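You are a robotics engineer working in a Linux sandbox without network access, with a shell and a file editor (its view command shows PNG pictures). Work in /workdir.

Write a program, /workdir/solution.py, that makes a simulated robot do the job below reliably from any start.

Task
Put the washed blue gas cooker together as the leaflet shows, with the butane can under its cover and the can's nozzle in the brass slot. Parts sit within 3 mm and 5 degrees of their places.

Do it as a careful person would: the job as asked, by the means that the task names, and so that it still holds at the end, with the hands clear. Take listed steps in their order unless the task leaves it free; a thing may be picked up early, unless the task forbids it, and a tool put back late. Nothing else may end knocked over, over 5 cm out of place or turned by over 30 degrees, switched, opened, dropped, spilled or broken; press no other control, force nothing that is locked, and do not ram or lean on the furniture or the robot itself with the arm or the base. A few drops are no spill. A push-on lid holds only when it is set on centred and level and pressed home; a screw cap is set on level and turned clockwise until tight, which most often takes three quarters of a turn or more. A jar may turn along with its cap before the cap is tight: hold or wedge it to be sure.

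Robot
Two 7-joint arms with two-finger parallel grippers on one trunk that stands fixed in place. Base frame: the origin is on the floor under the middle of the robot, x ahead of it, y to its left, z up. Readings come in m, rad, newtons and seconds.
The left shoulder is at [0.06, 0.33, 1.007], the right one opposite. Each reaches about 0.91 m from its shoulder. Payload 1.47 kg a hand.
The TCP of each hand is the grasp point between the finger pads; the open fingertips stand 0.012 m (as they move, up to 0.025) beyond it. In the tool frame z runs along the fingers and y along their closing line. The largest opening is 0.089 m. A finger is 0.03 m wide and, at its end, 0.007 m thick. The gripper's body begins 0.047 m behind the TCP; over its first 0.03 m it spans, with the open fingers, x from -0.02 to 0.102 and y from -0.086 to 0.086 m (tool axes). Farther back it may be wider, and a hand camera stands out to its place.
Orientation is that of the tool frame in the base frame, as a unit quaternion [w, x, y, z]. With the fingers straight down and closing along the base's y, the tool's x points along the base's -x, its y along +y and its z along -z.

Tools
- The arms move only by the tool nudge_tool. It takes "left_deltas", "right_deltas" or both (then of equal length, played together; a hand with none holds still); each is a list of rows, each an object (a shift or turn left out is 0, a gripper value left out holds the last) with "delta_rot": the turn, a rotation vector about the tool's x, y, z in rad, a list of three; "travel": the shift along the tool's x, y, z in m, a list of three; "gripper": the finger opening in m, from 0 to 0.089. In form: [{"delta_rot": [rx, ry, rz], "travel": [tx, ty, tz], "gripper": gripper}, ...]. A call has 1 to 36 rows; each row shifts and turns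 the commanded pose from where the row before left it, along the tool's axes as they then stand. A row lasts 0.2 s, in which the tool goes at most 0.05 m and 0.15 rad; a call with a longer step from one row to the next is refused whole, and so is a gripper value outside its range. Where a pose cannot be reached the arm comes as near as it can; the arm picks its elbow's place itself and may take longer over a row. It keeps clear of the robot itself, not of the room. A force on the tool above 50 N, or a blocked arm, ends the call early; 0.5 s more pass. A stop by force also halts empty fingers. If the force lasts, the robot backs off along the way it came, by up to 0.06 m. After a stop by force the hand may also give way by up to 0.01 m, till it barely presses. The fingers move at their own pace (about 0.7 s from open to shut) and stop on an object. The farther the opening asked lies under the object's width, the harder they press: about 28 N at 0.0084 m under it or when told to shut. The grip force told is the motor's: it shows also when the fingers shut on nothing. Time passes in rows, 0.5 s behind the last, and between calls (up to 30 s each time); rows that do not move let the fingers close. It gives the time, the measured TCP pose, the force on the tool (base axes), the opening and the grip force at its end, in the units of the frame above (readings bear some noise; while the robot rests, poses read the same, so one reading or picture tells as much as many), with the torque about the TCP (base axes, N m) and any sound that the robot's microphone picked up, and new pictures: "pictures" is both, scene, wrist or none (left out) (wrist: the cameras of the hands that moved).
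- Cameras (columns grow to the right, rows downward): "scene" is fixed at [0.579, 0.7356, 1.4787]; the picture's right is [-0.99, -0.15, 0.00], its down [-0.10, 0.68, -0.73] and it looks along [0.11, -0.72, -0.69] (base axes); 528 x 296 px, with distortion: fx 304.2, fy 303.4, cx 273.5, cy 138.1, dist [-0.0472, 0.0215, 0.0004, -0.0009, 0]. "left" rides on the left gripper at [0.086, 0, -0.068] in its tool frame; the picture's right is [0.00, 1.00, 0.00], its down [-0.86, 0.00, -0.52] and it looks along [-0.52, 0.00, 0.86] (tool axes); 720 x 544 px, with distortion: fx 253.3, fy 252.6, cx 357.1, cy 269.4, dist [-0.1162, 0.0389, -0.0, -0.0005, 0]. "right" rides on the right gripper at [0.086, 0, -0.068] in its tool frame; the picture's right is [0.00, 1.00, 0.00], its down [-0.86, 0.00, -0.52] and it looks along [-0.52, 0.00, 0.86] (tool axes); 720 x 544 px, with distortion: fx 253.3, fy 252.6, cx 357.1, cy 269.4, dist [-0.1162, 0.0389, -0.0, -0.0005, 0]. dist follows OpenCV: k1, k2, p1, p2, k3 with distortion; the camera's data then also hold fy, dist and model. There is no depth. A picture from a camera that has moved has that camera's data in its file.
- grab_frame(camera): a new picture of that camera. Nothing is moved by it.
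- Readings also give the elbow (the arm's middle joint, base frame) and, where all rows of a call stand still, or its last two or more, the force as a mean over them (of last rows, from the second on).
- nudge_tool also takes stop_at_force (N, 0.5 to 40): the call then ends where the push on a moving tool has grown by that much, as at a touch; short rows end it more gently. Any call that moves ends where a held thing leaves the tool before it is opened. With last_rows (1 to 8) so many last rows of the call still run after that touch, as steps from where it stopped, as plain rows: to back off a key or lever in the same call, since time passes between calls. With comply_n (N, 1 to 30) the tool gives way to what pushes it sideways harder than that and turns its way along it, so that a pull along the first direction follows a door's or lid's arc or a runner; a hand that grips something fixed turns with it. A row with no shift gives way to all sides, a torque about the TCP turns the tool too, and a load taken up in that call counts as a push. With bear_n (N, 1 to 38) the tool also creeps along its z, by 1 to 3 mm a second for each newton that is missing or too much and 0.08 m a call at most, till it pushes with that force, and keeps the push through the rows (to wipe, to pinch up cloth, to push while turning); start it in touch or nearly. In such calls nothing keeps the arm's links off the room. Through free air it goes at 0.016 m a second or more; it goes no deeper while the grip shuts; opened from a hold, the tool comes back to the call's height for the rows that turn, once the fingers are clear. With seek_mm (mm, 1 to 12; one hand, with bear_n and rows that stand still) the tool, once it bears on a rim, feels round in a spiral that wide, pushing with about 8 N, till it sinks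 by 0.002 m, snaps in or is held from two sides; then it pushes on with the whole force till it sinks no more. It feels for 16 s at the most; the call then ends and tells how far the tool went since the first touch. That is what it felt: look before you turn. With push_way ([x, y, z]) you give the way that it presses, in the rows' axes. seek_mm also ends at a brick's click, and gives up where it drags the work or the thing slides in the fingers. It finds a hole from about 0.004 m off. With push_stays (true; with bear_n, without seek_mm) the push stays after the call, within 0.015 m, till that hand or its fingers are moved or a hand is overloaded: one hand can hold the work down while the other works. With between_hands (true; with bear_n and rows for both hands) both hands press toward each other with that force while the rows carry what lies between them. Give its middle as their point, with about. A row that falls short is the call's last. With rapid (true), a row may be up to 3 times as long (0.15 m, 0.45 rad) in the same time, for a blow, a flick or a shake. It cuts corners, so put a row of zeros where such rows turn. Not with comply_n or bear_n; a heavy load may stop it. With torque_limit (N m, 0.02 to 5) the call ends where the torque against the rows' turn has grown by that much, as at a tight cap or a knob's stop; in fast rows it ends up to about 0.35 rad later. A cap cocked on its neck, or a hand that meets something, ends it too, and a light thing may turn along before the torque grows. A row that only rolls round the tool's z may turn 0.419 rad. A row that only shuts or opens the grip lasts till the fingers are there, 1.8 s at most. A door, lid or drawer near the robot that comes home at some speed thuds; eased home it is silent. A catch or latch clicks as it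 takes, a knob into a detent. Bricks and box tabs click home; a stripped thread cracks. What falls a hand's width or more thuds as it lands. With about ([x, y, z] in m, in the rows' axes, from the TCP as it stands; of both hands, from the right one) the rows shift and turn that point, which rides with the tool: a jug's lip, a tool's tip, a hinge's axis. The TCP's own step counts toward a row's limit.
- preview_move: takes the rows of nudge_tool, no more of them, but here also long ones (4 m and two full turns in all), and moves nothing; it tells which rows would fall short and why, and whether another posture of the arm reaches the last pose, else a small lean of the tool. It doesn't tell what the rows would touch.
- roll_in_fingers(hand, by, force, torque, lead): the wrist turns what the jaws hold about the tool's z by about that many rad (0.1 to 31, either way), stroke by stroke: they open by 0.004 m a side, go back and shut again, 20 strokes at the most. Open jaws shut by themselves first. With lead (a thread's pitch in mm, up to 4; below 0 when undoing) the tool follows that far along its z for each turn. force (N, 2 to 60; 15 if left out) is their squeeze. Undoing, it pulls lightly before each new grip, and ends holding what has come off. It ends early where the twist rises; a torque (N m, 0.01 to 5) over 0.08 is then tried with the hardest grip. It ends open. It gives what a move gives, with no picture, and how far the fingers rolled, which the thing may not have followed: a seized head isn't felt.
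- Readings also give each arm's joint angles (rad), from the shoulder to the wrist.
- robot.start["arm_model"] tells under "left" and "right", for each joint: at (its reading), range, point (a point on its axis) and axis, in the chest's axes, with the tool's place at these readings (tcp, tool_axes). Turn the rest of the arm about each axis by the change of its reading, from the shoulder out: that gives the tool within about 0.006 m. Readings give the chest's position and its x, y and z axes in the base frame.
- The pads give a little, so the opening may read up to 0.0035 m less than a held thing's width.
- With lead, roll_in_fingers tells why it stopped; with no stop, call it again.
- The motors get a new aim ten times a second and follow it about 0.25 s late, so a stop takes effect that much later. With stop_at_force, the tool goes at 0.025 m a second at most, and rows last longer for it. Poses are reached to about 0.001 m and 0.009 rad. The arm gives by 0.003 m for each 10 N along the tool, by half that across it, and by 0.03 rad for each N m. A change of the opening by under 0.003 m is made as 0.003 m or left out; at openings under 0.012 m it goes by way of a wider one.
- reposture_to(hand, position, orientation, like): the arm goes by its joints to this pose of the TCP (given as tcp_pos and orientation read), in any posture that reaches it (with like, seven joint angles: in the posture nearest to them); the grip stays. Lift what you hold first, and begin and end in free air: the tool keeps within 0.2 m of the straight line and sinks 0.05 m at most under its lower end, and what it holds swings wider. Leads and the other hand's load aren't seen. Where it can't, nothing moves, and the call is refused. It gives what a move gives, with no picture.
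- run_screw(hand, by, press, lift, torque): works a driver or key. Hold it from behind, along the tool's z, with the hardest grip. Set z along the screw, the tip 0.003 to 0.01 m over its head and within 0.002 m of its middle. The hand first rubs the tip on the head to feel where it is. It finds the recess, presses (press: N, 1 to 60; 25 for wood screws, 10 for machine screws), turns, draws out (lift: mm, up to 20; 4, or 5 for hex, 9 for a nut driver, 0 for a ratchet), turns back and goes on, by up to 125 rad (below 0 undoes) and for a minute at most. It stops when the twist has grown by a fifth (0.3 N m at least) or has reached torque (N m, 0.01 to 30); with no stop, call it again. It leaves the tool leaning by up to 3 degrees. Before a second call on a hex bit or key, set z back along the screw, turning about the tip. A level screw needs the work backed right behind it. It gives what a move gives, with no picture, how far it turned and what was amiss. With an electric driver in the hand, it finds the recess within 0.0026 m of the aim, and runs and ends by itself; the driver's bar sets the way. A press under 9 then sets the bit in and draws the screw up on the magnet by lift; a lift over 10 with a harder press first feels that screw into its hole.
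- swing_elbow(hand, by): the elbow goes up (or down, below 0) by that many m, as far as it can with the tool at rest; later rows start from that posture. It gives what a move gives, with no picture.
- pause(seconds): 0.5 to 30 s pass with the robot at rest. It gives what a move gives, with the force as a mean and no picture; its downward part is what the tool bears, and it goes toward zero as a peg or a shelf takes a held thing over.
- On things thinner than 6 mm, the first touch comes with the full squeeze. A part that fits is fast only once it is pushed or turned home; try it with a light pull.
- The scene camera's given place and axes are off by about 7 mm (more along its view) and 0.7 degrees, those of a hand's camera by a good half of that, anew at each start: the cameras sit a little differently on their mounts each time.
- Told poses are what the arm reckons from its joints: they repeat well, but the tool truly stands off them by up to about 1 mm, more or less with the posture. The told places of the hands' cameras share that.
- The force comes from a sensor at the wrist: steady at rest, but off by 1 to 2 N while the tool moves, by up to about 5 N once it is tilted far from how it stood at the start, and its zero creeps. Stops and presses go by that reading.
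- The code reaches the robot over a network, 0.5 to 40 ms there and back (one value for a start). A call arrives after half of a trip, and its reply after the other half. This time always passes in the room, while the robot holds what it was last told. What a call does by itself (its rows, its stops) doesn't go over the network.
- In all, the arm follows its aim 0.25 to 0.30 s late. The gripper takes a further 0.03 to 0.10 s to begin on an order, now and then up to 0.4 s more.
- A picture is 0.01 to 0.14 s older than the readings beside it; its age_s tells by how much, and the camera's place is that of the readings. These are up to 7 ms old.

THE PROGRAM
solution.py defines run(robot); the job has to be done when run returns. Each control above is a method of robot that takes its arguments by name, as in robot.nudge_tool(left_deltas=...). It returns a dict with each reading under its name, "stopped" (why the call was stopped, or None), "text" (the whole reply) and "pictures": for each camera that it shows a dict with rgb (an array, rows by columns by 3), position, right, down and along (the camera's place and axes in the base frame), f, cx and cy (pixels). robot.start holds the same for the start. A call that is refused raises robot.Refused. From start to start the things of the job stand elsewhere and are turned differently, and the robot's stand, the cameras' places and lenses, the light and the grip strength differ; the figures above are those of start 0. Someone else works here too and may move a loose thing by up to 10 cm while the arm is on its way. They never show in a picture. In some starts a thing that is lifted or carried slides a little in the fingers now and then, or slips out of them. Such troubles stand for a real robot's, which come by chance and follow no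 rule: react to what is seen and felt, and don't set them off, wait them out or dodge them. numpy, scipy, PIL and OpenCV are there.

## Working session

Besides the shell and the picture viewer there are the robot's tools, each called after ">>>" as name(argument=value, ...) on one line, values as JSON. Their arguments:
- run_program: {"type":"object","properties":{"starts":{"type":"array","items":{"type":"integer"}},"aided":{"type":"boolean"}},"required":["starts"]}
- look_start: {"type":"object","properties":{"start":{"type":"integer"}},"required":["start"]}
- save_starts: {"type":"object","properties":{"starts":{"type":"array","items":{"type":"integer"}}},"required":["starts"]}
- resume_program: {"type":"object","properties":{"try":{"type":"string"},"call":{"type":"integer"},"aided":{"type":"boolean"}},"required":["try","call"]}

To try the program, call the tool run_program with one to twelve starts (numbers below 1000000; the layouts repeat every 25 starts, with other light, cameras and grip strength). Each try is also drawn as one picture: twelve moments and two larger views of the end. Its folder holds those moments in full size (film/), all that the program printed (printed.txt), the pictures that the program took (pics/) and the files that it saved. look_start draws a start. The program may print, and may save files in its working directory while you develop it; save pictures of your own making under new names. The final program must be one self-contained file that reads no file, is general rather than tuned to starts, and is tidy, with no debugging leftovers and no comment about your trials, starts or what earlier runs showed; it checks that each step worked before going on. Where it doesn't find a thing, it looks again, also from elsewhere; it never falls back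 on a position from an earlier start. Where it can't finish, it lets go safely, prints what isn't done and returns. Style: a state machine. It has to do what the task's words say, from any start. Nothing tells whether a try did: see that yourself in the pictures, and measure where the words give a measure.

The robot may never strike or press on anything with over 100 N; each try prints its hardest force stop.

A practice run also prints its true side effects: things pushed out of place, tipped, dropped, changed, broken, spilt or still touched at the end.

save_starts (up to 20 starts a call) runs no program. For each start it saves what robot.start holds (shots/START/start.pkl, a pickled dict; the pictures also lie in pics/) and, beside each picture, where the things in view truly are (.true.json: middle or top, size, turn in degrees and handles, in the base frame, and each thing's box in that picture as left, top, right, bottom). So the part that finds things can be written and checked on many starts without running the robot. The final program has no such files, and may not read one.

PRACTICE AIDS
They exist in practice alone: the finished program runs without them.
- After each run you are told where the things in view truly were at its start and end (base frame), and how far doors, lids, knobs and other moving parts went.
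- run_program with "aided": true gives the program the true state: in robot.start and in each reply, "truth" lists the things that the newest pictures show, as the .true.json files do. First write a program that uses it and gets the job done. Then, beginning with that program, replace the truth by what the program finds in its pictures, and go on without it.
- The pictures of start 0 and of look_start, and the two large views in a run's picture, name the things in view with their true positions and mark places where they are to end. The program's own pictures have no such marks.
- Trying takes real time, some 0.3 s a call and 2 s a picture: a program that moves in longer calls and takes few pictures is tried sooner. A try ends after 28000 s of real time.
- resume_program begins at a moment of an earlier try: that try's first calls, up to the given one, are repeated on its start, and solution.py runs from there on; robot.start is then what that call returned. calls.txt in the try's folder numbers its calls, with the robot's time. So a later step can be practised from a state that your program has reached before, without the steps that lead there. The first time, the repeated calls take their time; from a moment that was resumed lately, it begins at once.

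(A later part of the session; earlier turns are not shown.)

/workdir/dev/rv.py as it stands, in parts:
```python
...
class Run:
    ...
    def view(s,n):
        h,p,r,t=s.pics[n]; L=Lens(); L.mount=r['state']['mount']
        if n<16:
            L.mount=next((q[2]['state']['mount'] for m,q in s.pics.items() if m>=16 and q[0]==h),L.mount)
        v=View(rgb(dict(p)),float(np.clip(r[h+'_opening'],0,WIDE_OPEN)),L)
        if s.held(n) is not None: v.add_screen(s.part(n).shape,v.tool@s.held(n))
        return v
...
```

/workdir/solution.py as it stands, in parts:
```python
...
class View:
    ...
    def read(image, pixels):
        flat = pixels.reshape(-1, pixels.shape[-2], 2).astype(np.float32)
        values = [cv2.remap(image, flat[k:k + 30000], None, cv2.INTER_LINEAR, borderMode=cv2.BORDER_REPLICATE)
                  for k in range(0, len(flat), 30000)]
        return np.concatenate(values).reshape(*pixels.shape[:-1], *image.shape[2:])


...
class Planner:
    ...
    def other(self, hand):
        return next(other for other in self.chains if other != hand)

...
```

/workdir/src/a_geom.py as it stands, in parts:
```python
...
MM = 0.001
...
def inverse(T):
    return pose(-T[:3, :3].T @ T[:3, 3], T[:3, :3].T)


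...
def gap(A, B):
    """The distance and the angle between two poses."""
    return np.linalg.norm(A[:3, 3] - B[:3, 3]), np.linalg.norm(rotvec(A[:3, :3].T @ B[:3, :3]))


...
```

```bash
cd /workdir && cat src/i_job.py | sed -n 1,300p
```

```text
# ------------------------------------------------------------------------------------- the state machine

SEARCH_ORDER = (BODY, COVER, CAN, PAN, SUPPORT, RING, CAP, CUP)
MOST_STEPS, MOST_GRASPS, MOST_SEARCHES = 600, 12, 5
MOST_INSERTIONS, MOST_LOCATINGS, MOST_SETBACKS = 4, 4, 4    # in one hold of a part
ABOVE_ALL, HAND_RADIUS = 0.21, 0.11
WIDE_SWING = 0.9


class State(enum.Enum):
    """Each state is carried out by the method of Job that bears its name, and that returns the next state."""
    SURVEY, SEARCH, PLAN, APPROACH, GRASP, DRAG, LIFT, HAND_OVER, CARRY, LOCATE = range(10)
    ALIGN, INSERT, RELEASE, INSPECT, PUT_ASIDE, RECOVER, REVIEW, GIVE_UP, END = range(10, 19)


def centred(tool, pick):
    """The tool's pose, moved along its closing line to the middle of the pick: the pads centre what they take."""
    return tool @ pose(Y * (inverse(tool) @ pick)[1, 3])


class Job:
    def __init__(self, robot):
        self.arms = {hand: Arm(robot, hand) for hand in ("left", "right")}
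        self.planner = Planner({hand: Chain(robot.start, hand) for hand in self.arms})
        self.world = World()
        self.task = None      # the transfer in hand
        self.held = None      # the pose of the held part in the tool's frame
        self.turn = None      # in which of its like turns the held part is to be put down
        self.origin = None    # where the held part was taken from
        self.glimpses = []    # the latest views of the part that is to be taken next
        self.missing = {}     # the things that are lost, and the points where they were last seen
        self.shunned = collections.defaultdict(list)
        self.grasps, self.searches, self.doubts = (collections.Counter() for _ in range(3))
        self.insertions = self.locatings = self.setbacks = 0

    def run(self):
        state, steps = State.SURVEY, 0
        while state is not State.END:
            steps += 1
            if steps > MOST_STEPS or self.setbacks > 2 * MOST_SETBACKS:
                state = State.GIVE_UP
            try:
                state = self.carry_out(state)
            except Exception as setback:    # whatever went wrong, the hands have to be freed and the scene looked at
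                print(f"Setback in {state.name}: {setback}.")
                self.setbacks += 1
                if isinstance(setback, Slip):
                    self.lose_part()
                elif self.task:
                    self.shunned[self.part].append(self.task.pick)
                state = State.END if state is State.GIVE_UP else State.RECOVER

    def carry_out(self, state):
        return getattr(self, state.name.lower())()

    # ---- moving

    @property
    def arm(self):
        return self.arms[self.task.hand]

    @property
    def part(self):
        return self.task.part

    @property
    def deck(self):
        return apply(self.world.poses[BODY], Z * DECK * MM)

    @property
    def target(self):
        """The pose in which the held part is to end."""
        return (self.world.seat(self.part) if self.task.spot is None else self.task.spot) @ self.turn

    def load(self, arm):
        """Points all over what the arm holds, in its tool's frame."""
        return part_balls(self.part, self.held) if self.holds(arm) else np.zeros((1, 4))

    def holds(self, arm):
        return self.held is not None and arm is self.arm

    def tool_at(self, height, aside=0.0):
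        """The tool's pose that has the held part at a height over its target."""
        return shifted(self.target @ inverse(self.held), Z * height + aside)

    def still_over_target(self, height):
        distance, angle = gap(self.arm.pose, self.tool_at(height))
        return distance < 8 * MM and angle < 8 * DEG

    def hop(self, arm, goal):
        """Goes by the joints into the easiest posture for the goal, where there is one."""
        (joints,), (strain,) = self.planner.chains[arm.hand].postures([goal])
        if np.isfinite(strain):
            arm.reposture(goal, joints)

    def glide(self, arm, goal, joints, beside=()):
        """Takes a hand and its load to the goal in straight lines, over all that is in the way.  False if it cannot."""
        spheres = np.vstack([hand_balls(round(arm.opening, 3)), self.load(arm)])
        obstacles = [*self.world.obstacles(), *beside]
        routes = self.planner.routes(arm.hand, arm.aim, arm.joints, goal, joints, spheres, obstacles)
        for legs in itertools.islice(routes, 3):
            if arm.can_follow(sum(legs, [])):
                for leg in legs:
                    if max(gap(arm.aim, leg[-1])) > 2 * MM:
                        arm.move(leg, LOADED_STEP if self.holds(arm) else FREE_STEP)
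                return True
        return False

    def travel(self, arm, goal, beside=()):
        """Takes a hand to the goal.  The other arm makes room first, unless it is among the obstacles beside.
        Long straight moves wind the arm up, so an empty hand makes its wide swings by the joints, high up."""
        for other in self.arms.values():
            if other is not arm and goal is not arm.parking and not beside and not other.parked:
                self.travel(other, other.parking)
        joints = self.planner.chains[arm.hand].easiest(goal)
        near = np.abs(joints - arm.joints)[:5].max() < WIDE_SWING
        if (near or beside or self.holds(arm)) and self.glide(arm, goal, joints, beside):
            return
        high = self.world.table + ABOVE_ALL + max(np.linalg.norm(self.load(arm)[:, :3], axis=1).max(), HAND_RADIUS)
        gate = functools.partial(self.planner.gate, self.world, arm.hand, high)
        if not beside and (arm.pose[2, 3] > high or self.glide(arm, *gate(arm.aim, arm.joints))):
            arm.reposture(*gate(goal, joints))
        if not self.glide(arm, goal, joints, beside):
            raise NoWay("there is no clear way")

    def withdraw(self, arm, height):
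        """Raises the hand, an empty one along its pads; at the end of its reach it comes in toward the shoulder."""
        closing = arm.aim[:3, 1] * (self.held is None)
        top = shifted(arm.aim, unit(Z - closing * closing[2]) * height)
        if arm.follow([top], NEAR_STEP, stop_at_force=10):
            inward = unit((self.planner.chains[arm.hand].shoulder - top[:3, 3]) * [1, 1, 0])
            arm.follow([shifted(top, inward * 0.3 * (top - arm.pose)[2, 3])], NEAR_STEP, stop_at_force=15)

    def close_on(self, arm, grip):
        """Shuts the fingers, and tells whether they have stopped on something of the right width."""
        arm.set_fingers(0)
        return -5 * MM < arm.opening - grip.width < 3.5 * MM

    def lower(self, aside):
        """Lowers the held part till it bears on something.  Returns its height over the target."""
        self.arm.follow([self.tool_at(-9 * MM, aside)], TOUCH_STEP, stop_at_force=self.part.push)
        return (self.arm.pose - self.tool_at(0))[2, 3]

    def feel_in(self):
        """Lowers the held part onto its seat.  Where it catches, it is tried again a little aside: the cover along its
        length till its ends are over the blocks, else the way it is pushed, or in a spiral.  Returns its height."""
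        arm, part = self.arm, self.part
        arm.rest()
        unloaded, centre, height = arm.force, 0.0, self.lower(0.0)
        for probe, lengthwise in enumerate((-1, -2, -3, 1, -4, 2, -5, 3)):
            if not part.caught * (0.6 if probe < 2 else 1) < height < part.entry + 6 * MM:
                break
            arm.rest()
            here, push = (arm.pose - self.tool_at(height))[:3, 3], (arm.force - unloaded) * [1, 1, 0]
            if part is COVER and height > part.entry / 2:
                aside = centre = self.world.poses[BODY][:3, 1] * lengthwise * 1.3 * MM
            elif np.linalg.norm(push) > 0.7:
                aside = here + unit(push) * 0.8 * MM
            else:
                radius = math.sqrt(probe * self.insertions) * 0.75 * MM
                aside = centre + rot(Z * 2.4 * (probe + 8 * self.insertions)) @ X * radius
            arm.follow([self.tool_at(height + 1.5 * MM, way) for way in (here, aside)], TOUCH_STEP, stop_at_force=6)
            height = self.lower(aside)
        return height

    # ---- looking

    def look(self, arm):
        """A picture from a hand.  If that holds a part, the picture also tells how the part sits in it."""
        view = arm.look()
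        if self.holds(arm):
            fit = fit_held(self.part, self.held, self.world, view)
            if arm.opening < max(self.task.grip.width - 8 * MM, 1.5 * MM) and fit.merit < 0.5:
                raise Slip(f"the {self.part.name} is not in the hand")
            if fit.merit > (0.45 if fit.dazzled else 0.25):
                self.held = inverse(view.tool) @ fit.pose
            view.add_screen(self.part.shape, view.tool @ self.held)
        return view

    def look_at(self, point, distance, count):
        """Pictures of a point from different sides, taken by the loaded hand if there is one."""
        arms = list(self.arms.values()) if self.held is None else [self.arm]
        hands, load, views = {arm.hand: 25 * arm.glare for arm in arms}, self.load(arms[0]), []
        for hand, tool in self.planner.viewpoints(self.world, hands, load, point, distance + load[:, 2].max()):
            with contextlib.suppress(NoWay):
                self.travel(self.arms[hand], tool)
                views.append(self.look(self.arms[hand]))
            if len(views) == count:
                break
        return views

    def look_at_seat(self, part):
        return self.look_at(apply(self.world.seat(part), part.shape.middle), 0.17, 2)

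    def verify(self, thing, views, spans=(4, 2)):
        """The thing's fit right where it is thought to be."""
        return fit_pose(self.world.shape(thing), self.world.poses[thing], views, self.world.others(thing), spans, SNUG)

    def note(self, thing, fit):
        """Takes a new sighting into the world, or counts the thing as lost.  Returns how far it has moved."""
        old = self.world.poses.get(thing)
        if fit is None:
            if old is not None:
                self.missing[thing] = apply(old, thing.shape.middle)
                self.world = self.world if thing is BODY else self.world.without(thing)
            return np.inf
        self.missing.pop(thing, None)
        self.world = self.world.with_part(thing, fit.pose)
        strayed = np.inf if old is None else gap(old, fit.pose)[0]
        if thing is BODY and strayed > 6 * MM:
            self.world.stance = fit.pose
        return strayed

    def track(self, thing, views):
        return self.note(thing, refind(thing, self.world, views)) if views else 0.0

    def cooker_in_doubt(self, view):
        """Measures the cooker in a picture of the loaded hand.  True if it may not be where it was."""
        fit = fit_cooker(self.world, [view])
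        if fit.score > 0.45 and gap(fit.pose, self.world.poses[BODY])[0] < 3.5 * MM:
            self.note(BODY, fit)
            return False
        return self.locatings < MOST_LOCATINGS

    def refresh(self, views, but=None):
        """Finds anew each loose thing that the views show not to be where it was.  True if there was one."""
        changed = False
        for thing in SEARCH_ORDER:
            if thing is not but and thing in self.world.poses and thing not in self.world.seated:
                fit = self.verify(thing, views)
                if fit.seen > 40 and fit.score < 0.25 and not fit.dazzled:
                    changed |= self.track(thing, views) > 5 * MM
        return changed

    def lose_part(self):
        if self.held is not None:
            x, y, _ = apply(self.arm.pose @ self.held, self.part.shape.middle)
            self.missing[self.part] = np.array([x, y, self.world.ground(np.array([x, y])) + 0.01])
            self.held = None

    def seating_error(self, part, views):
        """The part's fit on the cooker, and its miss as a share of what is allowed."""
        seat, others = self.world.seat(part), self.world.others(part)
        T = self.world.poses.get(part, seat)
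        level = min(seat @ part.turns, key=lambda turned: gap(turned, T)[1])
        free = max((fit_pose(part.shape, shifted(level, Z * h * MM), views, others, slack=[5 * MM] * 3 + [0.1] * 3)
                    for h in (0, 5, 12)), key=lambda fit: fit.merit)
        fit = fit_pose(part.shape, level, views, others, slack=ON_THE_FLAT, axes=self.world.poses[BODY][:3, :3])
        fit = fit if fit.score > free.score - 0.08 else free
        distance = np.linalg.norm(apply(fit.pose, part.shape.middle) - apply(seat, part.shape.middle))
        angle = angle_between(fit.pose[:3, 2], seat[:3, 2]) if part.round else gap(fit.pose, level)[1]
        return fit, max(distance / (2.8 * MM), angle / (4 * DEG)) if fit.sure else np.inf

    def accept(self, part, views, least_score=0.5):
        """Counts the part as seated if the views bear that out."""
        fit, error = self.seating_error(part, views)
        seated = error < 1 and fit.score > least_score
        if seated:
            self.note(part, fit)
            self.world.set_seated([*self.world.seated, part])
            print(f"The {part.name} is in place.")
        return fit, seated

    def dropped_in(self, thing, views, least_score=0.5):
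        """True if a part that was handled and lost seems to be in its seat, and a close look bears that out."""
        if thing is BODY or not self.grasps[thing] or self.seating_error(thing, views)[1] > 1:
            return False
        return self.accept(thing, self.look_at_seat(thing), least_score)[1]

    # ---- states

    def survey(self):
        """Looks over the table with both hands, and finds the board, the cooker and its parts."""
        views, wider = [], 0.06 * self.searches[BOARD]
        self.searches[BOARD] += 1
        self.hop(self.arms["right"], self.arms["right"].parking)
        for arm in self.arms.values():
            mine = []
            for y, azimuth, lean in ((0.36, 10, 15), (0.02, -60, 10), (0.16, 50, 20)):
                point = np.array([0.62, arm.side * y, WORKTOP])
                self.hop(arm, gaze(point, 0.33 + wider, (180 + arm.side * azimuth) * DEG, lean * DEG))
                mine.append(self.look(arm))
            self.hop(arm, arm.parking)
            align_lens(arm.lens, mine)
            views += mine
        board = find_board(views)
        if board is None:
            return State.SURVEY if self.searches[BOARD] < MOST_SEARCHES else State.GIVE_UP
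        self.world.poses[BOARD], self.missing = board, dict.fromkeys(SEARCH_ORDER, board[:3, 3])
        for thing in SEARCH_ORDER:
            self.note(thing, find(thing, self.world, views))
            if thing in (BODY, SEARCH_ORDER[-1]):
                calibrate(self.world, views)
        self.world.stance = self.world.poses.get(BODY)
        return State.PLAN

    def search(self):
        """Looks for a lost thing: first round where it was last seen, then all along the board.
        A weak find of a part counts only if no better one turns up."""
```

```bash
cd /workdir && cat src/i_job.py | sed -n 300,570p
```

```text
        A weak find of a part counts only if no better one turns up."""
        thing = min(self.missing, key=lambda thing: (self.searches[thing], SEARCH_ORDER.index(thing)))
        self.searches[thing] += 1
        board, views, weak = self.world.poses[BOARD], [], None
        sweep = [apply(board, (x, y, 0)) for x in (0, -0.14) for y in (0.38, 0.13, -0.13, -0.38)]
        close_by = [self.missing[thing]], 0.2 + 0.04 * self.searches[thing], 3
        for points, distance, count in (close_by, (sweep[:4], 0.28, 2), (sweep[4:], 0.3, 1)):
            for point in points:
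                views += self.look_at(point, distance, count)
            self.refresh(views, but=thing)
            if not self.dropped_in(thing, views):
                fit = (find if thing is BODY else find_fallen)(thing, self.world, views)
                if fit and (fit.merit > 0.5 or thing is BODY):
                    self.note(thing, fit)
                weak = weak or fit
            if thing not in self.missing:
                self.searches[thing] = 0
                break
        else:
            if not self.dropped_in(thing, views, least_score=0.4):
                self.note(thing, weak)
                self.glimpses = nearest_views(views, weak.pose[:3, 3], 2) if weak else []
        return State.PLAN if self.held is None else State.CARRY

    def plan(self):
        """Chooses what to move next, and how."""
        world, planner = self.world, self.planner
        left = [part for part in PARTS if part not in world.seated]
        if not left:
            return State.REVIEW
        part, needed = left[0], {BODY, left[0]} & set(self.missing)
        if any(self.searches[thing] >= MOST_SEARCHES for thing in needed) or self.grasps[part] >= MOST_GRASPS:
            return State.GIVE_UP
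        if needed or any(not self.searches[thing] for thing in self.missing):
            return State.SEARCH
        self.task = None
        if CUP in left and self.grasps[BODY] < 3:
            beyond = [later for later in left if planner.seat_cost(world, later) > 3.5]
            self.task = beyond and planner.drag(world, beyond)
        if not self.task:
            grasps = planner.grasps(world, part, self.shunned[part])
            self.task = (planner.transfer(world, grasps) or planner.relay(world, part, grasps)
                         or planner.turn_over(world, part, self.shunned[part]))
        if self.task:
            return State.APPROACH
        self.doubts[part] += 1
        self.note(part, None)
        return State.SEARCH if self.doubts[part] < MOST_SEARCHES else State.GIVE_UP

    def approach(self):
        """Brings the hand before the part and looks whether all is still as it was."""
        arm, part, pick = self.arm, self.part, self.task.pick
        self.travel(arm, pick @ pose(-STANDOFF * Z))
        views = [self.look(arm)]
        there = self.verify(part, views)
        self.glimpses = views + (self.glimpses[:2] if there.score > 0.3 else [])
        strayed = 0 if there.dazzled else self.track(part, self.glimpses)
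        if self.refresh(views, but=part) or strayed > 6 * MM:
            return State.PLAN
        tools = self.world.poses[part] @ part.turns @ self.task.grip.tool
        self.task = self.task._replace(pick=min(tools, key=lambda tool: gap(tool, pick)[1]))
        return State.GRASP if gap(self.task.pick, pick)[1] < 10 * DEG else State.PLAN

    def grasp(self):
        """Feels its way in, looks that the part is between the fingers, and shuts them."""
        arm, part, grip, pick = self.arm, self.part, self.task.grip, self.task.pick
        self.grasps[part] += 1
        self.glimpses = []
        arm.set_fingers(grip.wide)
        if not arm.follow([pick @ pose(-Z * d) for d in (STANDOFF - 5 * MM, 25 * MM)], NEAR_STEP, stop_at_force=5):
            arm.follow([pick], 0.003, stop_at_force=5)
        there = self.verify(part, [self.look(arm)], (8, 4, 2))
        if there.dazzled or there.score > 0.3 and gap(there.pose, self.world.poses[part])[0] < 6 * MM:
            if gap(arm.pose, pick)[0] < 3 * MM and self.close_on(arm, grip):
                if part is BODY:
                    return State.DRAG
                self.origin = self.world.poses.pop(part)
                self.held = inverse(centred(arm.pose, pick)) @ self.origin
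                self.insertions = self.locatings = self.setbacks = self.searches[part] = 0
                return State.LIFT
            self.shunned[part].append(pick)
            arm.set_fingers(grip.wide)
        arm.follow([pick @ pose(-STANDOFF * Z)], NEAR_STEP, stop_at_force=10)
        arm.set_fingers(WIDE_OPEN)
        self.track(part, [self.look(arm)])
        return State.PLAN

    def drag(self):
        """Slides the cooker nearer by its post."""
        arm, body, start = self.arm, self.world.poses[BODY], self.arm.aim
        arm.follow([shifted(start, (self.task.spot - body)[:3, 3] * [1, 1, 0])], NEAR_STEP, stop_at_force=25)
        self.world = self.world.with_part(BODY, shifted(body, (arm.pose - start)[:3, 3] * [1, 1, 0]))
        arm.set_fingers(self.task.grip.loose)
        self.withdraw(arm, 0.08)
        arm.set_fingers(WIDE_OPEN)
        self.track(BODY, [self.look(arm)])
        return State.PLAN

    def lift(self):
        """Raises the part, and looks how it sits in the hand."""
        arm = self.arm
        arm.move([shifted(arm.aim, Z * 0.04)], NEAR_STEP, stop_at_force=15)
        self.look(arm)
        return State.CARRY

    def hand_over(self):
        """Passes the part to the other hand, which takes it from its right side."""
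        giver, part = self.arm, self.part
        meeting = self.planner.meeting(self.world, self.task, self.held)
        if not meeting:
            return State.PUT_ASIDE
        offer, task = meeting
        taker, held = self.arms[task.hand], self.held
        self.travel(giver, offer)
        self.look(giver)
        if max(np.divide(gap(held, self.held), (5 * MM, 8 * DEG))) > 1:
            return State.HAND_OVER
        hand = whole_hand(round(giver.opening, 3))
        self.travel(taker, task.pick @ pose(-STANDOFF * Z), [Obstacle(hand, giver.pose, 0, 0)])
        T = giver.pose @ self.held
        fit = fit_pose(part.shape, T, [self.look(taker)], [(hand, giver.pose)], slack=SNUG)
        T = fit.pose if fit.sure else T
        pick = min(T @ part.turns @ task.grip.tool, key=lambda tool: gap(tool, task.pick)[1])
        taker.set_fingers(task.grip.wide)
        stopped = taker.follow([pick @ pose(-Z * (STANDOFF - 5 * MM)), pick], 0.003, stop_at_force=4)
        if stopped or not self.close_on(taker, task.grip):
            raise Setback(f"the {part.name} was not taken over")
        loose, self.task, self.held = self.task.grip.loose, task, inverse(centred(taker.pose, pick)) @ T
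        giver.set_fingers(loose)
        giver.move([giver.aim @ pose(-STANDOFF * Z)], NEAR_STEP)
        giver.set_fingers(WIDE_OPEN)
        self.travel(giver, giver.parking, [Obstacle(whole_hand(round(taker.opening, 3)), taker.pose, 0, 0),
                                           Obstacle(part.shape, T, 0, 0)])
        self.look(taker)
        return State.CARRY

    def carry(self):
        """Takes the part high over its target, and looks whether the cooker is still there."""
        arm, part, task = self.arm, self.part, self.task
        if task.hand_over:
            return State.HAND_OVER
        if task.spot is None and BODY in self.missing:
            return State.SEARCH if self.searches[BODY] < MOST_SEARCHES else State.PUT_ASIDE
        (tools,), (cost,) = self.planner.places(self.world, task.hand, part, [task.grip], task.spot, self.held)
        if cost.min() > task.cost + 4:
            return State.PUT_ASIDE
        swings = np.abs(self.planner.chains[arm.hand].postures(tools)[0] - arm.joints)[:, 4:].sum(1)
        self.turn = part.turns[np.argmin(cost + 0.1 * swings)]
        self.travel(arm, self.tool_at(part.entry + OVERLOOK))
        view = self.look(arm)
        if task.spot is None and self.cooker_in_doubt(view):
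            return State.LOCATE
        return State.ALIGN if self.still_over_target(part.entry + OVERLOOK) else State.CARRY

    def locate(self):
        """Finds the cooker anew from farther off, where the held part hides less of it."""
        self.locatings += 1
        self.track(BODY, self.look_at(self.deck, 0.23, 2))
        return State.CARRY

    def align(self):
        """Close over the seat, measures the part and the cooker in one picture."""
        arm, part = self.arm, self.part
        if self.task.spot is None:
            arm.follow([self.tool_at(part.entry + HOVER)], NEAR_STEP, stop_at_force=5)
            if self.cooker_in_doubt(self.look(arm)):
                return State.LOCATE
            if not self.still_over_target(part.entry + HOVER):
                self.insertions += 1
                return State.CARRY if self.insertions < MOST_INSERTIONS else State.PUT_ASIDE
        return State.INSERT

    def insert(self):
        """Lowers the part onto its target.  The depth that it reaches tells whether it is in."""
        arm, part, seating = self.arm, self.part, self.task.spot is None
        self.insertions += 1
        arm.follow([self.tool_at(part.entry + 4 * MM if seating else 10 * MM)], NEAR_STEP, stop_at_force=5)
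        height = self.feel_in() if seating else self.lower(0.0)
        if -8 * MM < height < part.caught if seating else height < 8 * MM:
            return State.RELEASE
        self.withdraw(arm, max(part.entry + HOVER - height, 5 * MM))
        if not seating or self.insertions >= MOST_INSERTIONS:
            return State.PUT_ASIDE
        return State.LOCATE if self.insertions % 2 else State.ALIGN

    def release(self):
        """Lets go of the part and draws the hand clear."""
        arm, part = self.arm, self.part
        self.world.poses[part], self.held = self.target, None
        arm.set_fingers(self.task.grip.loose)
        self.withdraw(arm, part.entry + OVERLOOK)
        arm.set_fingers(WIDE_OPEN)
        return State.INSPECT

    def inspect(self):
        """Checks that the part lies as it should, from more sides if the first look leaves a doubt."""
        part, views = self.part, [self.look(self.arm)]
        if self.task.spot is not None:
            self.track(part, views)
            return State.PLAN
        for again in (False, True):
            if again:
                views += self.look_at_seat(part)
            self.track(BODY, views)
            fit, seated = self.accept(part, views)
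            if seated:
                return State.PLAN
        self.note(part, fit if fit.merit > 0.45 else None)
        return State.PLAN

    def put_aside(self):
        """Finds a free spot for a part that cannot be seated as it is held: to lie level or else as it hangs."""
        task, part = self.task, self.part
        self.shunned[part].append(task.pick)
        level = [*sorted(free_spots(self.world, part), key=lambda spot: gap(spot, self.origin)[0])[:60], self.origin]
        hanging = pose(rotation=task.pick[:3, :3] @ self.held[:3, :3])
        hanging = shifted(hanging, -apply(hanging, part.shape.middle))
        height = self.world.poses[BOARD][2, 3] - lowest(part, hanging) + 10 * MM
        askew = [shifted(hanging, [*apply(spot, part.shape.middle)[:2], height]) for spot in level]
        for spot in level + askew:
            if task.spot is None or gap(spot, task.spot)[0] > 0.03:
                cost = self.planner.places(self.world, task.hand, part, [task.grip], spot, self.held)[1].min()
                if cost < 3:
                    self.task = task._replace(cost=cost, spot=spot, hand_over=False)
                    return State.CARRY
        return State.GIVE_UP

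    def recover(self):
        """After a setback: frees the hands, and looks at how things stand now."""
        for arm in self.arms.values():
            if not arm.parked and not self.holds(arm):
                arm.set_fingers(min(arm.opening + 0.012, WIDE_OPEN))
                arm.follow([arm.aim @ pose(-0.04 * Z)], NEAR_STEP, stop_at_force=10)
                arm.set_fingers(WIDE_OPEN)
                self.refresh([self.look(arm)])
        if self.held is None:
            return State.PLAN if BOARD in self.world.poses else State.SURVEY
        self.withdraw(self.arm, 0.02)
        self.look(self.arm)
        return State.CARRY if self.setbacks % MOST_SETBACKS else State.PUT_ASIDE

    def review(self):
        """Looks the finished cooker over and clears the hands."""
        views = self.look_at(self.deck, 0.24, 2)
        self.track(BODY, views)
        for part in (SUPPORT, CAP, COVER):
            fit, error = self.seating_error(part, views)
            if error > 1.6:
                self.world.set_seated(other for other in self.world.seated if other is not part)
                self.note(part, None)
                return State.PLAN
        for arm in self.arms.values():
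            self.travel(arm, arm.parking)
        print("The cooker is put together.")
        return State.END

    def give_up(self):
        """Sets down what is held, clears the hands and tells what is not done."""
        print("Not done:", ", ".join(part.name for part in PARTS if part not in self.world.seated) or "the last check")
        if self.held is not None:
            arm = self.arm
            drop = lowest(self.part, arm.pose @ self.held) - self.world.table
            self.held = None
            arm.follow([shifted(arm.aim, -Z * drop)], 0.003, stop_at_force=4)
            arm.set_fingers(self.task.grip.loose)
            self.withdraw(arm, 0.1)
        return State.END


def run(robot):
    Job(robot).run()
```

```bash
cd /workdir && cat src/f_find.py
```

```text
# ---------------------------------------------------------------------------------------- finding things

WORKTOP = 0.752
CELL = 4 * MM
FLOOR_PLAN = np.stack(np.meshgrid(np.arange(0.24, 1.1, CELL), np.arange(-0.8, 0.8, CELL), indexing="ij"), -1)
ON_THE_FLAT = (0.02, 0.02, 1e-5, 1e-5, 1e-5, 0.3)
SNUG = (2 * MM, 2 * MM, 2 * MM, 2 * DEG, 2 * DEG, 2 * DEG)
STANDING = (0.6 * MM, 0.6 * MM, 0.2 * MM, 0.06 * DEG, 0.06 * DEG, 0.25 * DEG)


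class Lie(enum.Enum):
    """How a thing may lie: as it is put out or, after a fall, toppled on the flat or propped on other things."""
    PUT_OUT, TOPPLED, PROPPED = range(3)


def plan_view(views, maps, heights, masks=None):
    """The mean of a map of each view over the floor plan at given heights, and how many views show each cell."""
    points = np.dstack([FLOOR_PLAN, np.broadcast_to(heights, FLOOR_PLAN.shape[:2])])
    total, count = 0, 0
    for k, (view, image) in enumerate(zip(views, maps)):
        local = apply(inverse(view.camera), points).astype(np.float32)
        pixels = view.pixels(local)
        weight = view.shows(pixels) * ramp(local[..., 2], 0.03, 0.05) * (view.read(masks[k], pixels) if masks else 1)
        total, count = total + view.read(image, pixels) * weight, count + weight
    return (total / np.maximum(count, 0.5)).astype(np.float32), count


def disc_mean(image, radius):
    n = int(radius / CELL) + 1
    kernel = (np.hypot(*np.mgrid[-n:n + 1, -n:n + 1]) * CELL <= radius).astype(np.float32)
    return cv2.filter2D(image, -1, kernel / kernel.sum())


def plan_cells(spots):
    return (spots - FLOOR_PLAN[0, 0]) / CELL


def relief(world):
    """For each cell of the floor plan, the lowest and the highest that the topmost surface is close by."""
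    height = world.ground(FLOOR_PLAN).astype(np.float32)
    for shape, T in world.others():
        points = apply(T, shape.shell)
        cells = np.clip(plan_cells(points[:, :2]).round().astype(int), 0, np.array(height.shape) - 1)
        np.maximum.at(height, tuple(cells.T), points[:, 2])
    return np.dstack([cv2.erode(height, np.ones((3, 3))), cv2.dilate(height, np.ones((3, 3)))])


def peaks(score, count, apart):
    score, found = score.copy(), []
    while len(found) < count and score.max() > 0:
        found.append(FLOOR_PLAN.reshape(-1, 2)[score.argmax()])
        score[np.linalg.norm(FLOOR_PLAN - found[-1], axis=2) < apart] = 0
    return found


def roundness(view):
    """How strongly edges of all directions meet near each pixel."""
    size = np.linalg.norm(view.grain(1), axis=2)
    return cv2.GaussianBlur(size, (0, 0), 9) - np.linalg.norm(view.grain(9), axis=2)


def lowest(thing, T):
    return apply(T, thing.shape.skin)[:, 2].min()


def tilt(T):
    return angle_between(T[:3, 2], Z)


def attitudes(thing, toppled):
    """The rotations in which a thing may lie: as it is put out, or also after a fall."""
    if thing.round:
        tilts = (15, 30, 45, 60) if thing.shape.reach < 0.05 else ()
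        tilts += (90, 120, 150) if toppled else ()
        leaning = [rot(Z * a * DEG) @ rot(Y * t * DEG) for t in tilts for a in range(0, 360, 30 if t != 90 else 12)]
        return [np.eye(3), *leaning] + [rot(X * math.pi)] * toppled
    sides = [np.eye(3)] + [rot(axis * a * DEG) for axis, a in ((X, 90), (Y, 90), (X, 180)) if toppled]
    return [rot(Z * a) @ R for k, R in enumerate(sides)
            for a in np.arange(0, 2 * math.pi if k else thing.period, 7.5 * DEG)]


def all_attitudes(thing):
    """Rotations that come close to any way in which a thing may be turned."""
    spins = [0] if thing.round else np.arange(0, thing.period, 15 * DEG)
    return [rot(Z * a) @ rot(Y * t) @ rot(Z * spin) for t in np.arange(0, 181, 15) * DEG
            for a in np.linspace(0, 2 * math.pi, max(1, round(24 * math.sin(t))), endpoint=False) for spin in spins]


def upright_axes(thing, T):
    """A round thing's pose, turned about its own axis so that its x axis climbs most steeply."""
    if not thing.round or abs(T[2, 2]) > math.cos(DEG):
        return T
    up = T[2, :3]
    return T @ turn_z(math.atan2(up[1], up[0]))


def nearest_views(views, point, count):
    """The views that show a point, nearest first."""
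    showing = [view for view in views if apply(inverse(view.camera), point)[2] > 0.03
               and view.shows(view.project(point[None, None]))[0, 0] > 0.5]
    return sorted(showing, key=lambda view: np.linalg.norm(view.camera[:3, 3] - point))[:count]


def best_starts(shape, guesses, shifts, views, blur, count, rough=False):
    """The guessed poses, each at its best shift, that lie best on the edges in the views."""
    rated = []
    for T in guesses:
        match, weight = sum(view.evidence(shape, T, shifts, blur, rough) for view in views)
        score = match / np.sqrt(weight + 20)
        rated.append((score.max(), shifted(T, shifts[score.argmax()])))
    return sorted(rated, key=lambda item: -item[0])[:count]


def align_lens(lens, views):
    """Finds the fingers in a camera's pictures, which tells roughly where the camera sits."""
    for span, step, blur in ((12 * MM, 2 * MM, 3), (2 * MM, 0.5 * MM, 1.5)):
        shifts = lattice(span, span, span, step=step)
        match = sum(view.evidence(view.hand, view.tool, shifts @ view.tool[:3, :3].T, blur)[0] for view in views)
        lens.mount = shifted(lens.mount, -shifts[match.argmax()])


def calibrate(world, views):
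    """Refines the cameras' mounts and the poses of all known things together.
    The parts keep their height over the board, and what lies flat stays flat."""
    lenses, things = list({view.lens: None for view in views}), list(world.poses)
    slots = {item: slice(6 * k, 6 * k + 6) for k, item in enumerate(lenses + things)}
    rows = np.eye(6 * len(slots))
    prior = np.diag(np.tile(1 / np.square([5 * MM] * 3 + [0.1] * 3), len(slots)))
    for thing in things:
        ties = rows[slots[thing]][2:5] - np.outer(X, rows[slots[BOARD]][2])
        if tilt(world.poses[thing]) < 0.05 * DEG:
            prior += ties.T @ ties * 1e13
        elif thing is not BODY:
            prior += np.outer(ties[0], ties[0]) * 1e13
    for span in (5, 3, 2, 2):
        A, b = prior.copy(), np.zeros(len(prior))
        for lens in lenses:
            firmness = 1 / np.square([6 * MM] * 3 + [0.5 * DEG] * 3)
            A[slots[lens], slots[lens]] += np.diag(firmness)
            b[slots[lens]] += firmness * offset_from(inverse(NOMINAL_MOUNT) @ lens.mount, np.eye(4))
        for view, thing in itertools.product(views, [None] + [t for t in things if t is not BOARD]):
            shape, T = (view.hand, view.tool) if thing is None else (thing.shape, world.poses[thing])
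            trace = Trace(view, shape, T, [] if thing is None else world.others(thing))
            if len(trace.points) > 10:
                trace.search(T, span)
                weight, miss, by_shape, by_camera = trace.equations(T, max(0.5 * span, 0.8))
                J = by_camera @ rows[slots[view.lens]] + (0 if thing is None else by_shape @ rows[slots[thing]])
                A += J.T @ (J * weight[:, None])
                b += J.T @ (weight * miss)
        step = -np.linalg.solve(A, b)
        for lens in lenses:
            lens.mount = lens.mount @ nudged(np.eye(4), step[slots[lens]])
        for thing in things:
            world.poses[thing] = nudged(world.poses[thing], step[slots[thing]])


def find_board(views):
    """The board's pose, x pointing away from the robot, or None."""
    yellow, count = plan_view(views, [view.classes[YELLOW] for view in views], WORKTOP)
    inner = cv2.blur(yellow, (int(0.32 / CELL), int(0.88 / CELL))[::-1])
    centre = FLOOR_PLAN.reshape(-1, 2)[inner.argmax()]
    guesses = [pose([*centre, WORKTOP], rot(Z * a * DEG)) for a in np.arange(-12, 12.1, 1.5)]
    starts = [best_starts(BOARD.shape, guesses, lattice(0.02, 0.12, 0, step=6 * MM) + X * x, views, 3, 1)[0]
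              for x in (-0.04, 0, 0.04)]
    best = max((fit_pose(BOARD.shape, T, views, slack=ON_THE_FLAT) for _, T in starts), key=lambda fit: fit.score)
    return best.pose if best.score > 0.25 and inner.max() > 0.15 else None


def uncovered(view, things):
    """One where none of the given shapes at their poses can show."""
    mask = np.ones(view.size[::-1], np.float32)
    for shape, T in things:
        local = apply(inverse(view.camera) @ T, shape.skin)
        if local[:, 2].min() > 0.02:
            hull = cv2.convexHull(view.pixels(local).astype(np.int32))
            cv2.polylines(cv2.fillConvexPoly(mask, hull, 0), [hull], True, 0, 9)
    return mask


def spots_for(thing, world, views, on_cooker):
    """Places on the floor plan, on the cooker or off it, where the views show something like the thing."""
    radius, height = thing.blob_radius, world.ground(FLOOR_PLAN) + thing.blob_at[2]
    masks = [uncovered(view, world.others(SUPPORT, *[BODY] * on_cooker)) for view in views]
    colour, count = plan_view(views, [view.classes[thing.colour] for view in views], height, masks)
    free = world.on_table(FLOOR_PLAN) & (world.on_cooker(FLOOR_PLAN) == on_cooker) & (count > 0.5)
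    if thing.colour == BLACK:
        free &= cv2.dilate(cv2.morphologyEx(colour, cv2.MORPH_OPEN, np.ones((20, 20))), np.ones((3, 3))) < 0.85
    known = free.astype(np.float32)
    inner, wider = (disc_mean(colour * known, r) / np.maximum(disc_mean(known, r), 0.6) for r in (radius, 1.4 * radius))
    spots = peaks((inner - 0.9 * wider - 0.01) * known, 2 if on_cooker else 3, 1.3 * radius)
    if thing.colour in (SILVER, BLACK):
        busy = plan_view(views, [roundness(view) for view in views], height, masks)[0]
        busy = peaks(disc_mean(busy * known, 0.8 * radius) * known, 2 if on_cooker else 6, 1.5 * radius)
        spots += [spot for spot in busy if all(np.linalg.norm(spot - other) > 0.3 * radius for other in spots)]
    return spots


def settle_fit(thing, world, T, views):
    """Fits the thing as it may rest: flat if it seems to, landed on something, or just as it is seen.
    The less a pose is tied down, the better it has to fit, and so do unsteady and upside-down ones.
    None for a body that cannot stand there."""
    shape, others = world.shape(thing), world.others(thing)
    free = fit_pose(shape, T, views, others, slack=(0.02, 0.02, 0.004, 0.15, 0.15, 0.3))
    T, middle, fits = free.pose, apply(free.pose, thing.shape.middle), []
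    if thing is BODY:
        if world.squarely_on_board(T, 3 * MM):
            flat = pose([*T[:2, 3], world.table + BOARD_THICKNESS], rot(Z * heading(T)))
            return fit_pose(shape, flat, views, others, (4, 2, 2), ON_THE_FLAT)
        return free if abs(T[2, 3] - world.table - BOARD_THICKNESS) < 9 * MM and tilt(T) < 6 * DEG else None
    if abs(T[2, 2]) > math.cos(8 * DEG):
        R = rot(swing(T[:3, 2], Z * np.sign(T[2, 2]))) @ T[:3, :3]
        for R in (R, R @ rot(X * math.pi))[:1 + (thing in (RING, CAP))]:
            flat = pose([*middle[:2], 0], R)
            flat = shifted(flat, Z * (world.ground(middle[:2]) - lowest(thing, flat)))
            if abs(apply(flat, shape.middle)[2] - middle[2]) < 10 * MM:
                fits.append(fit_pose(shape, flat, views, others, (5, 3, 2, 2), ON_THE_FLAT))
    landed = world.landed(thing, T, unit(sum(unit(view.camera[:3, 3] - middle) for view in views)))
    if landed is not None:
        fits.append(fit_pose(shape, landed, views, others, (4, 2, 2), (0.02, 0.02, 0.3 * MM, 0.02, 0.02, 0.1)))
        fits[-1].merit -= 0.04
    fits.append(free)
    fits[-1].merit -= 0.08
    for fit in fits:
        fit.pose = upright_axes(thing, fit.pose)
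        fit.merit *= world.steadiness(thing, fit.pose) * (0.85 if tilt(fit.pose) > 150 * DEG else 1)
    return max(fits, key=lambda fit: fit.merit)


def resting_poses(thing, world, spot, toppled):
    """The poses in which the thing could lie at a spot of the floor plan, the plain upright ones first."""
    ground, slab, poses = float(world.ground(spot)), BOARD.shape.solids[0], []
    at_edge = world.over(BOARD, slab, spot, 0.04) > world.over(BOARD, slab, spot, -0.04)
    for R in attitudes(thing, toppled):
        T = pose([*(spot - (R @ thing.blob_at)[:2]), 0], R)
        levels = (world.table + BOARD_THICKNESS, world.table) if at_edge and thing is not BODY else (ground,)
        poses += [shifted(T, Z * (level - lowest(thing, T))) for level in levels]
    return poses


def propped_poses(thing, heights, spot, shifts):
    """Poses over a spot, each with the shifts that leave it on the relief and borne up on all sides of its middle."""
    shape, sides = thing.shape, rot(np.outer(np.arange(6) * 60 * DEG, Z))[:, 0]
    cloud = np.vstack([points[::1 + len(points) // 130] for points in (shape.skin, shape.shell)])
    for R in all_attitudes(thing):
        T = pose([*(spot - (R @ thing.blob_at)[:2]), 0], R)
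        points = apply(T, cloud)
        under = View.read(heights, plan_cells(points[:, :2] + shifts[:, None, :2])[..., ::-1])
        least, most = np.moveaxis(under - points[:, 2:].astype(np.float32), 2, 0)
        bearing = sides @ R @ (cloud - shape.middle).T > -5 * MM
        highest = np.min([most[:, side].max(1) for side in bearing], 0) + 0.05 * shape.reach
        levels = least.max(1)[:, None] + np.arange(-0.5, 5) * 6 * MM
        rows, columns = np.nonzero(levels < highest[:, None])
        if len(rows):
            yield T, shifts[rows] + np.outer(levels[rows, columns], Z)


def propped_starts(thing, world, views, spot, shifts, blur):
    """The poses on other things round a spot that suit the edges best, each in several slight turns."""
    shape, heights = thing.shape, relief(world)
    rated = [best_starts(shape, [T], some, views, blur, 1, rough=True)[0]
             for T, some in propped_poses(thing, heights, spot, shifts)]
    turns = rot(lattice(1, 1, not thing.round, step=1) * 6 * DEG)
    return [T @ pose(shape.middle - R @ shape.middle, R)
            for _, T in sorted(rated, key=lambda item: -item[0])[:8] for R in turns]


def lead_at(thing, world, views, spot, lie):
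    """How well the thing suits the edges round a spot, the views that show it, and the poses to fit it from.
    A body seen before has not turned far."""
    shape, rest = world.shape(thing), world.without(thing)
    known = world.poses.get(BODY) if thing is BODY else None
    near = nearest_views(views, np.r_[spot, rest.ground(spot) + thing.blob_at[2]], 4)
    near = near or ([] if known is None else views[-1:])
    if not near:
        return 0, [], []
    span, step = (48 * MM, 6 * MM) if shape.reach > 0.09 else (16 * MM, 4 * MM)
    blur = round(float(np.clip(0.6 * step * near[0].scale(np.r_[spot, world.table]), 1.5, 5)))
    if lie is Lie.PROPPED:
        plain, starts = [], propped_starts(thing, rest, near[:3], spot, lattice(span, span, 0, step=step), blur)
    else:
        guesses = [T for T in resting_poses(thing, rest, spot, lie is Lie.TOPPLED)
                   if known is None or gap(T, known)[1] < 50 * DEG]
        rise = 2 * step if rest.on_cooker(spot, 0.02) else 0
        shifts = lattice(span, span, rise, step=step) + Z * rise
        plain = best_starts(shape, guesses[:1], shifts, near[:3], blur, 1, rough=True)
        starts = [T for _, T in best_starts(shape, guesses, shifts, near[:3], blur, 12, rough=True)]
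    starts = best_starts(shape, starts, lattice(step, step, step / 2, step=step / 2), near, max(blur - 1, 1), 3)
    flipped = [T @ overturned(2 * thing.blob_at[2] / MM) for _, T in starts[:1] if lie is not Lie.PUT_OUT]
    return starts[0][0] if starts else 0, near, [T for _, T in plain + starts] + flipped


def best_fit(fits):
    return max((fit for fit in fits if fit and fit.sure), key=lambda fit: fit.merit, default=None)


def find(thing, world, views, lie=Lie.PUT_OUT):
    """Searches the views for a thing.  Returns the best fit, or None."""
    if not views:
        return None
    rest, best = world.without(thing), None
    spots = spots_for(thing, rest, views, False) + spots_for(thing, rest, views, True)
    if thing is BODY and BODY in world.poses:
        spots += list(apply(world.poses[BODY], thing.blob_at)[:2] + lattice(0.08, 0.08, 0, step=0.08)[:, :2])
    leads = sorted((lead_at(thing, world, views, spot, lie) for spot in spots), key=lambda lead: -lead[0])
    for _, near, starts in leads[:5]:
        best = best_fit([best, *(settle_fit(thing, world, T, near) for T in starts)])
        if best and best.merit > 0.6:
            break
    return best


def find_fallen(part, world, views):
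    """Searches the views for a part however it lies: on the flat and, unless that is convincing, on other things."""
    flat = best_fit(find(part, world, views, lie) for lie in (Lie.PUT_OUT, Lie.TOPPLED))
    return flat if flat and flat.merit > 0.6 else best_fit([flat, find(part, world, views, Lie.PROPPED)])


def fit_cooker(world, views):
    """The cooker's fit close to where it was last seen, at the height and level that it is known to stand at."""
    T, stance = world.poses[BODY], world.stance
    T = pose([*T[:2, 3], stance[2, 3]], rot(Z * (heading(T) - heading(stance))) @ stance[:3, :3])
    return fit_pose(world.cooker, T, views, world.others(BODY), (5, 3, 2, 2), STANDING)


def refind(thing, world, views):
    """The thing's fit close to where it was last seen or, unless that is convincing, where it fits clearly better."""
    T = world.poses[thing]
    if thing is BODY:
        fits = [fit_cooker(world, views)]
    else:
        near = best_starts(thing.shape, [T], lattice(10 * MM, 10 * MM, 0, step=2 * MM), views, 2, 1)[0][1]
        fits = [settle_fit(thing, world, start, views) for start in (T, near)]
    here = best_fit(fits)
    if here and here.merit > 0.55:
        return here
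    there = find(thing, world, views, Lie.TOPPLED if tilt(T) > 65 * DEG else Lie.PUT_OUT)
    return there if there and (not here or there.merit > here.merit + 0.1) else here


def fit_held(part, held, world, view):
    """The fit of a part between the fingers, where it may have slid along the pads or turned about their line.
    The farther it would have turned, the better it has to fit."""
    axes, T, others = view.tool[:3, :3], view.tool @ held, world.others(part)
    slack = (5 * MM, 0.2 * MM, 5 * MM, 1 * DEG, 5 * DEG, 1 * DEG)
    fit = fit_pose(part.shape, T, [view], others, slack=slack, axes=axes)
    if fit.merit > 0.65:
        return fit
    guesses = [view.tool @ pose(rotation=rot(Y * a * DEG)) @ held for a in range(-45, 46, 5)]
    shifts = lattice(35 * MM, 0, 35 * MM, step=2.5 * MM) @ axes.T
    slid = [fit_pose(part.shape, start, [view], others, slack=slack, axes=axes)
            for _, start in best_starts(part.shape, guesses, shifts, [view], 2, 4)]
    return max([fit, *slid], key=lambda other: other.merit - 0.03 * (other is not fit) - 0.15 * gap(other.pose, T)[1])
```

```bash
cd /workdir && python - <<'E'
import re
p='src/f_find.py'
s=open(p).read()
a='''    return max([fit, *slid], key=lambda other: other.merit - 0.03 * (other is not fit) - 0.15 * gap(other.pose, T)[1])'''
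b='''    for other in (fit, *slid):
        slide, turn = gap(inverse(other.pose) @ view.tool, inverse(held))
        rated.append((other.merit - 0.03 * (other is not fit) - 2 * max(slide - 15 * MM, 0) - 0.15 * turn, other))
    return max(rated, key=lambda item: item[0])[1]'''
assert a in s
b='''
    def worth(other):
        slide, turn = gap(inverse(other.pose) @ view.tool, inverse(held))
        return other.merit - 0.03 * (other is not fit) - 2 * max(slide - 15 * MM, 0) - 0.15 * turn

    return max([fit, *slid], key=worth)'''
s=s.replace(a,b).replace("The farther it would have turned, the better it has to fit.","The farther it would have slid or turned, the better it has to fit.")
open(p,'w').write(s)
E
tail -22 src/f_find.py; grep -n "def gap" -A6 src/a_geom.py; awk 'length>120' src/*.py; dev/build.sh final; tail -5 solution.py; grep -n "open(\|pickle\|truth\|np.save\|imwrite\|import " solution.py; cp solution.py solution_v28.py.txt; rm -rf src_v28; cp -r src src_v28
```

```text
    there = find(thing, world, views, Lie.TOPPLED if tilt(T) > 65 * DEG else Lie.PUT_OUT)
    return there if there and (not here or there.merit > here.merit + 0.1) else here


def fit_held(part, held, world, view):
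    """The fit of a part between the fingers, where it may have slid along the pads or turned about their line.
    The farther it would have slid or turned, the better it has to fit."""
    axes, T, others = view.tool[:3, :3], view.tool @ held, world.others(part)
    slack = (5 * MM, 0.2 * MM, 5 * MM, 1 * DEG, 5 * DEG, 1 * DEG)
    fit = fit_pose(part.shape, T, [view], others, slack=slack, axes=axes)
    if fit.merit > 0.65:
        return fit
    guesses = [view.tool @ pose(rotation=rot(Y * a * DEG)) @ held for a in range(-45, 46, 5)]
    shifts = lattice(35 * MM, 0, 35 * MM, step=2.5 * MM) @ axes.T
    slid = [fit_pose(part.shape, start, [view], others, slack=slack, axes=axes)
            for _, start in best_starts(part.shape, guesses, shifts, [view], 2, 4)]

    def worth(other):
        slide, turn = gap(inverse(other.pose) @ view.tool, inverse(held))
        return other.merit - 0.03 * (other is not fit) - 2 * max(slide - 15 * MM, 0) - 0.15 * turn

    return max([fit, *slid], key=worth)
87:def gap(A, B):
88-    """The distance and the angle between two poses."""
89-    return np.linalg.norm(A[:3, 3] - B[:3, 3]), np.linalg.norm(rotvec(A[:3, :3].T @ B[:3, :3]))
90-
91-
92-def nudged(T, step):
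93-    """The pose after a small shift and a small turn about its own origin, both along the base's axes."""
        return State.END


def run(robot):
    Job(robot).run()
8:import collections
9:import contextlib
10:import copy
11:import enum
12:import functools
13:import itertools
14:import math
16:import cv2
17:import numpy as np
18:from scipy import ndimage
19:from scipy.spatial.transform import Rotation
```

```bash
cd /workdir && cat src/a_geom.py | head -40; cat src/h_arm.py
```

```text
"""Assembles the blue gas cooker as its leaflet shows.

The hand cameras find each part by fitting an edge model of it to their pictures.  A planner picks a hand
and a grasp that suit both the place where the part lies and its seat on the cooker.  A state machine
takes the parts through look, grasp, carry, align, seat, release and check, in the leaflet's order.
All lengths are in metres, angles in radians, and poses are 4 x 4 matrices in the base frame.
"""
import collections
import contextlib
import copy
import enum
import functools
import itertools
import math

import cv2
import numpy as np
from scipy import ndimage
from scipy.spatial.transform import Rotation

# ---------------------------------------------------------------------------------------------- geometry

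X, Y, Z = np.eye(3)
MM = 0.001
DEG = math.pi / 180


def unit(v):
    v = np.asarray(v, float)
    return v / np.maximum(np.linalg.norm(v, axis=-1, keepdims=True), 1e-12)


def rot(vector):
    """The rotation matrix of a rotation vector."""
    return Rotation.from_rotvec(vector).as_matrix()


def rotvec(matrix):
    return Rotation.from_matrix(matrix).as_rotvec()


# ------------------------------------------------------------------------------------------------ motion

FREE_STEP, LOADED_STEP, NEAR_STEP, TOUCH_STEP = 0.04, 0.025, 0.005, 0.0015


class Setback(Exception):
    """A step did not go as it should."""


class NoWay(Setback):
    """There is no clear path to a pose."""


class Slip(Setback):
    """The held part has left the hand."""


class Arm:
    """One arm.  Its moves are relative, so it keeps an estimate of the pose that the motors aim at.
    glare is the share of its camera's latest pictures that was burnt out."""

    def __init__(self, robot, hand):
        self.robot, self.hand, self.reply = robot, hand, robot.start
        self.aim, self.lens, self.glare = self.pose, Lens(), 0.0
        self.side = 1 if hand == "left" else -1
        self.parking = pose([0.33, self.side * 0.47, 1.1], rot(Z * (math.pi - self.side * 0.5)) @ FINGERS_DOWN)

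    @property
    def pose(self):
        return told_pose(self.reply, self.hand)

    @property
    def parked(self):
        return gap(self.pose, self.parking)[0] < 0.03

    @property
    def joints(self):
        return np.array(self.reply[self.hand + "_joint angles"])

    @property
    def opening(self):
        return float(np.clip(self.reply[self.hand + "_opening"], 0, WIDE_OPEN))

    @property
    def force(self):
        return np.array(self.reply.get(self.hand + "_mean force", self.reply[self.hand + "_force"]))

    def rows(self, path):
        steps = [inverse(a) @ b for a, b in zip([self.aim, *path], path)]
        return [{"travel": step[:3, 3].tolist(), "delta_rot": rotvec(step[:3, :3]).tolist()} for step in steps]

    def nudge(self, rows, goal, **options):
        """Plays rows that lead to the goal.  Returns why the arm did not get there, or None."""
        self.reply = self.robot.nudge_tool(**{self.hand + "_deltas": rows}, **options)
        distance, angle = gap(self.pose, goal)
        stopped = self.reply["stopped"] or ("the arm fell short" if distance > 12 * MM or angle > 4 * DEG else None)
        self.aim = self.pose if stopped or distance > 2.5 * MM else nudged(goal, 0.25 * offset_from(self.pose, goal))
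        if stopped and "left the tool" in stopped:
            raise Slip("the part has left the hand")
        return stopped

    def rest(self, **options):
        self.nudge([{"travel": [0.0, 0.0, 0.0]}] * 2, self.aim, **options)

    def can_follow(self, path):
        rows = self.rows(path[::-math.ceil(len(path) / 36)][::-1])
        return not self.robot.preview_move(**{self.hand + "_deltas": rows}).get(self.hand + " hand would fall short")

    def follow(self, corners, step, **options):
        """Moves along straight lines through the poses.  Returns why the arm stopped early, or None."""
        path = [T for a, b in zip([self.aim, *corners], corners) for T in line(a, b, step)]
        for k in range(0, len(path), 36):
            piece = path[k:k + 36]
            stopped = self.nudge(self.rows(piece), piece[-1], **options)
            if stopped:
                return stopped
        return None

    def move(self, corners, step, **options):
        """Like follow, for moves that must not stop early."""
        stopped = self.follow(corners, step, **options)
        if stopped:
            raise Setback(stopped)

    def set_fingers(self, opening):
        self.nudge([{"gripper": float(opening)}], self.aim)
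        self.rest()

    def reposture(self, goal, joints):
        """Goes by the joints, or stays where it is if the robot finds no way."""
        x, y, z, w = Rotation.from_matrix(goal[:3, :3]).as_quat()
        with contextlib.suppress(self.robot.Refused):
            self.reply = self.robot.reposture_to(hand=self.hand, position=goal[:3, 3].tolist(),
                                                 orientation=[w, x, y, z], like=joints.tolist())
            self.aim = self.pose

    def look(self):
        self.rest(pictures="wrist")
        view = View(self.reply["pictures"][self.hand], self.opening, self.lens)
        self.glare += 0.3 * (view.burnt.mean() - self.glare)
        return view
```

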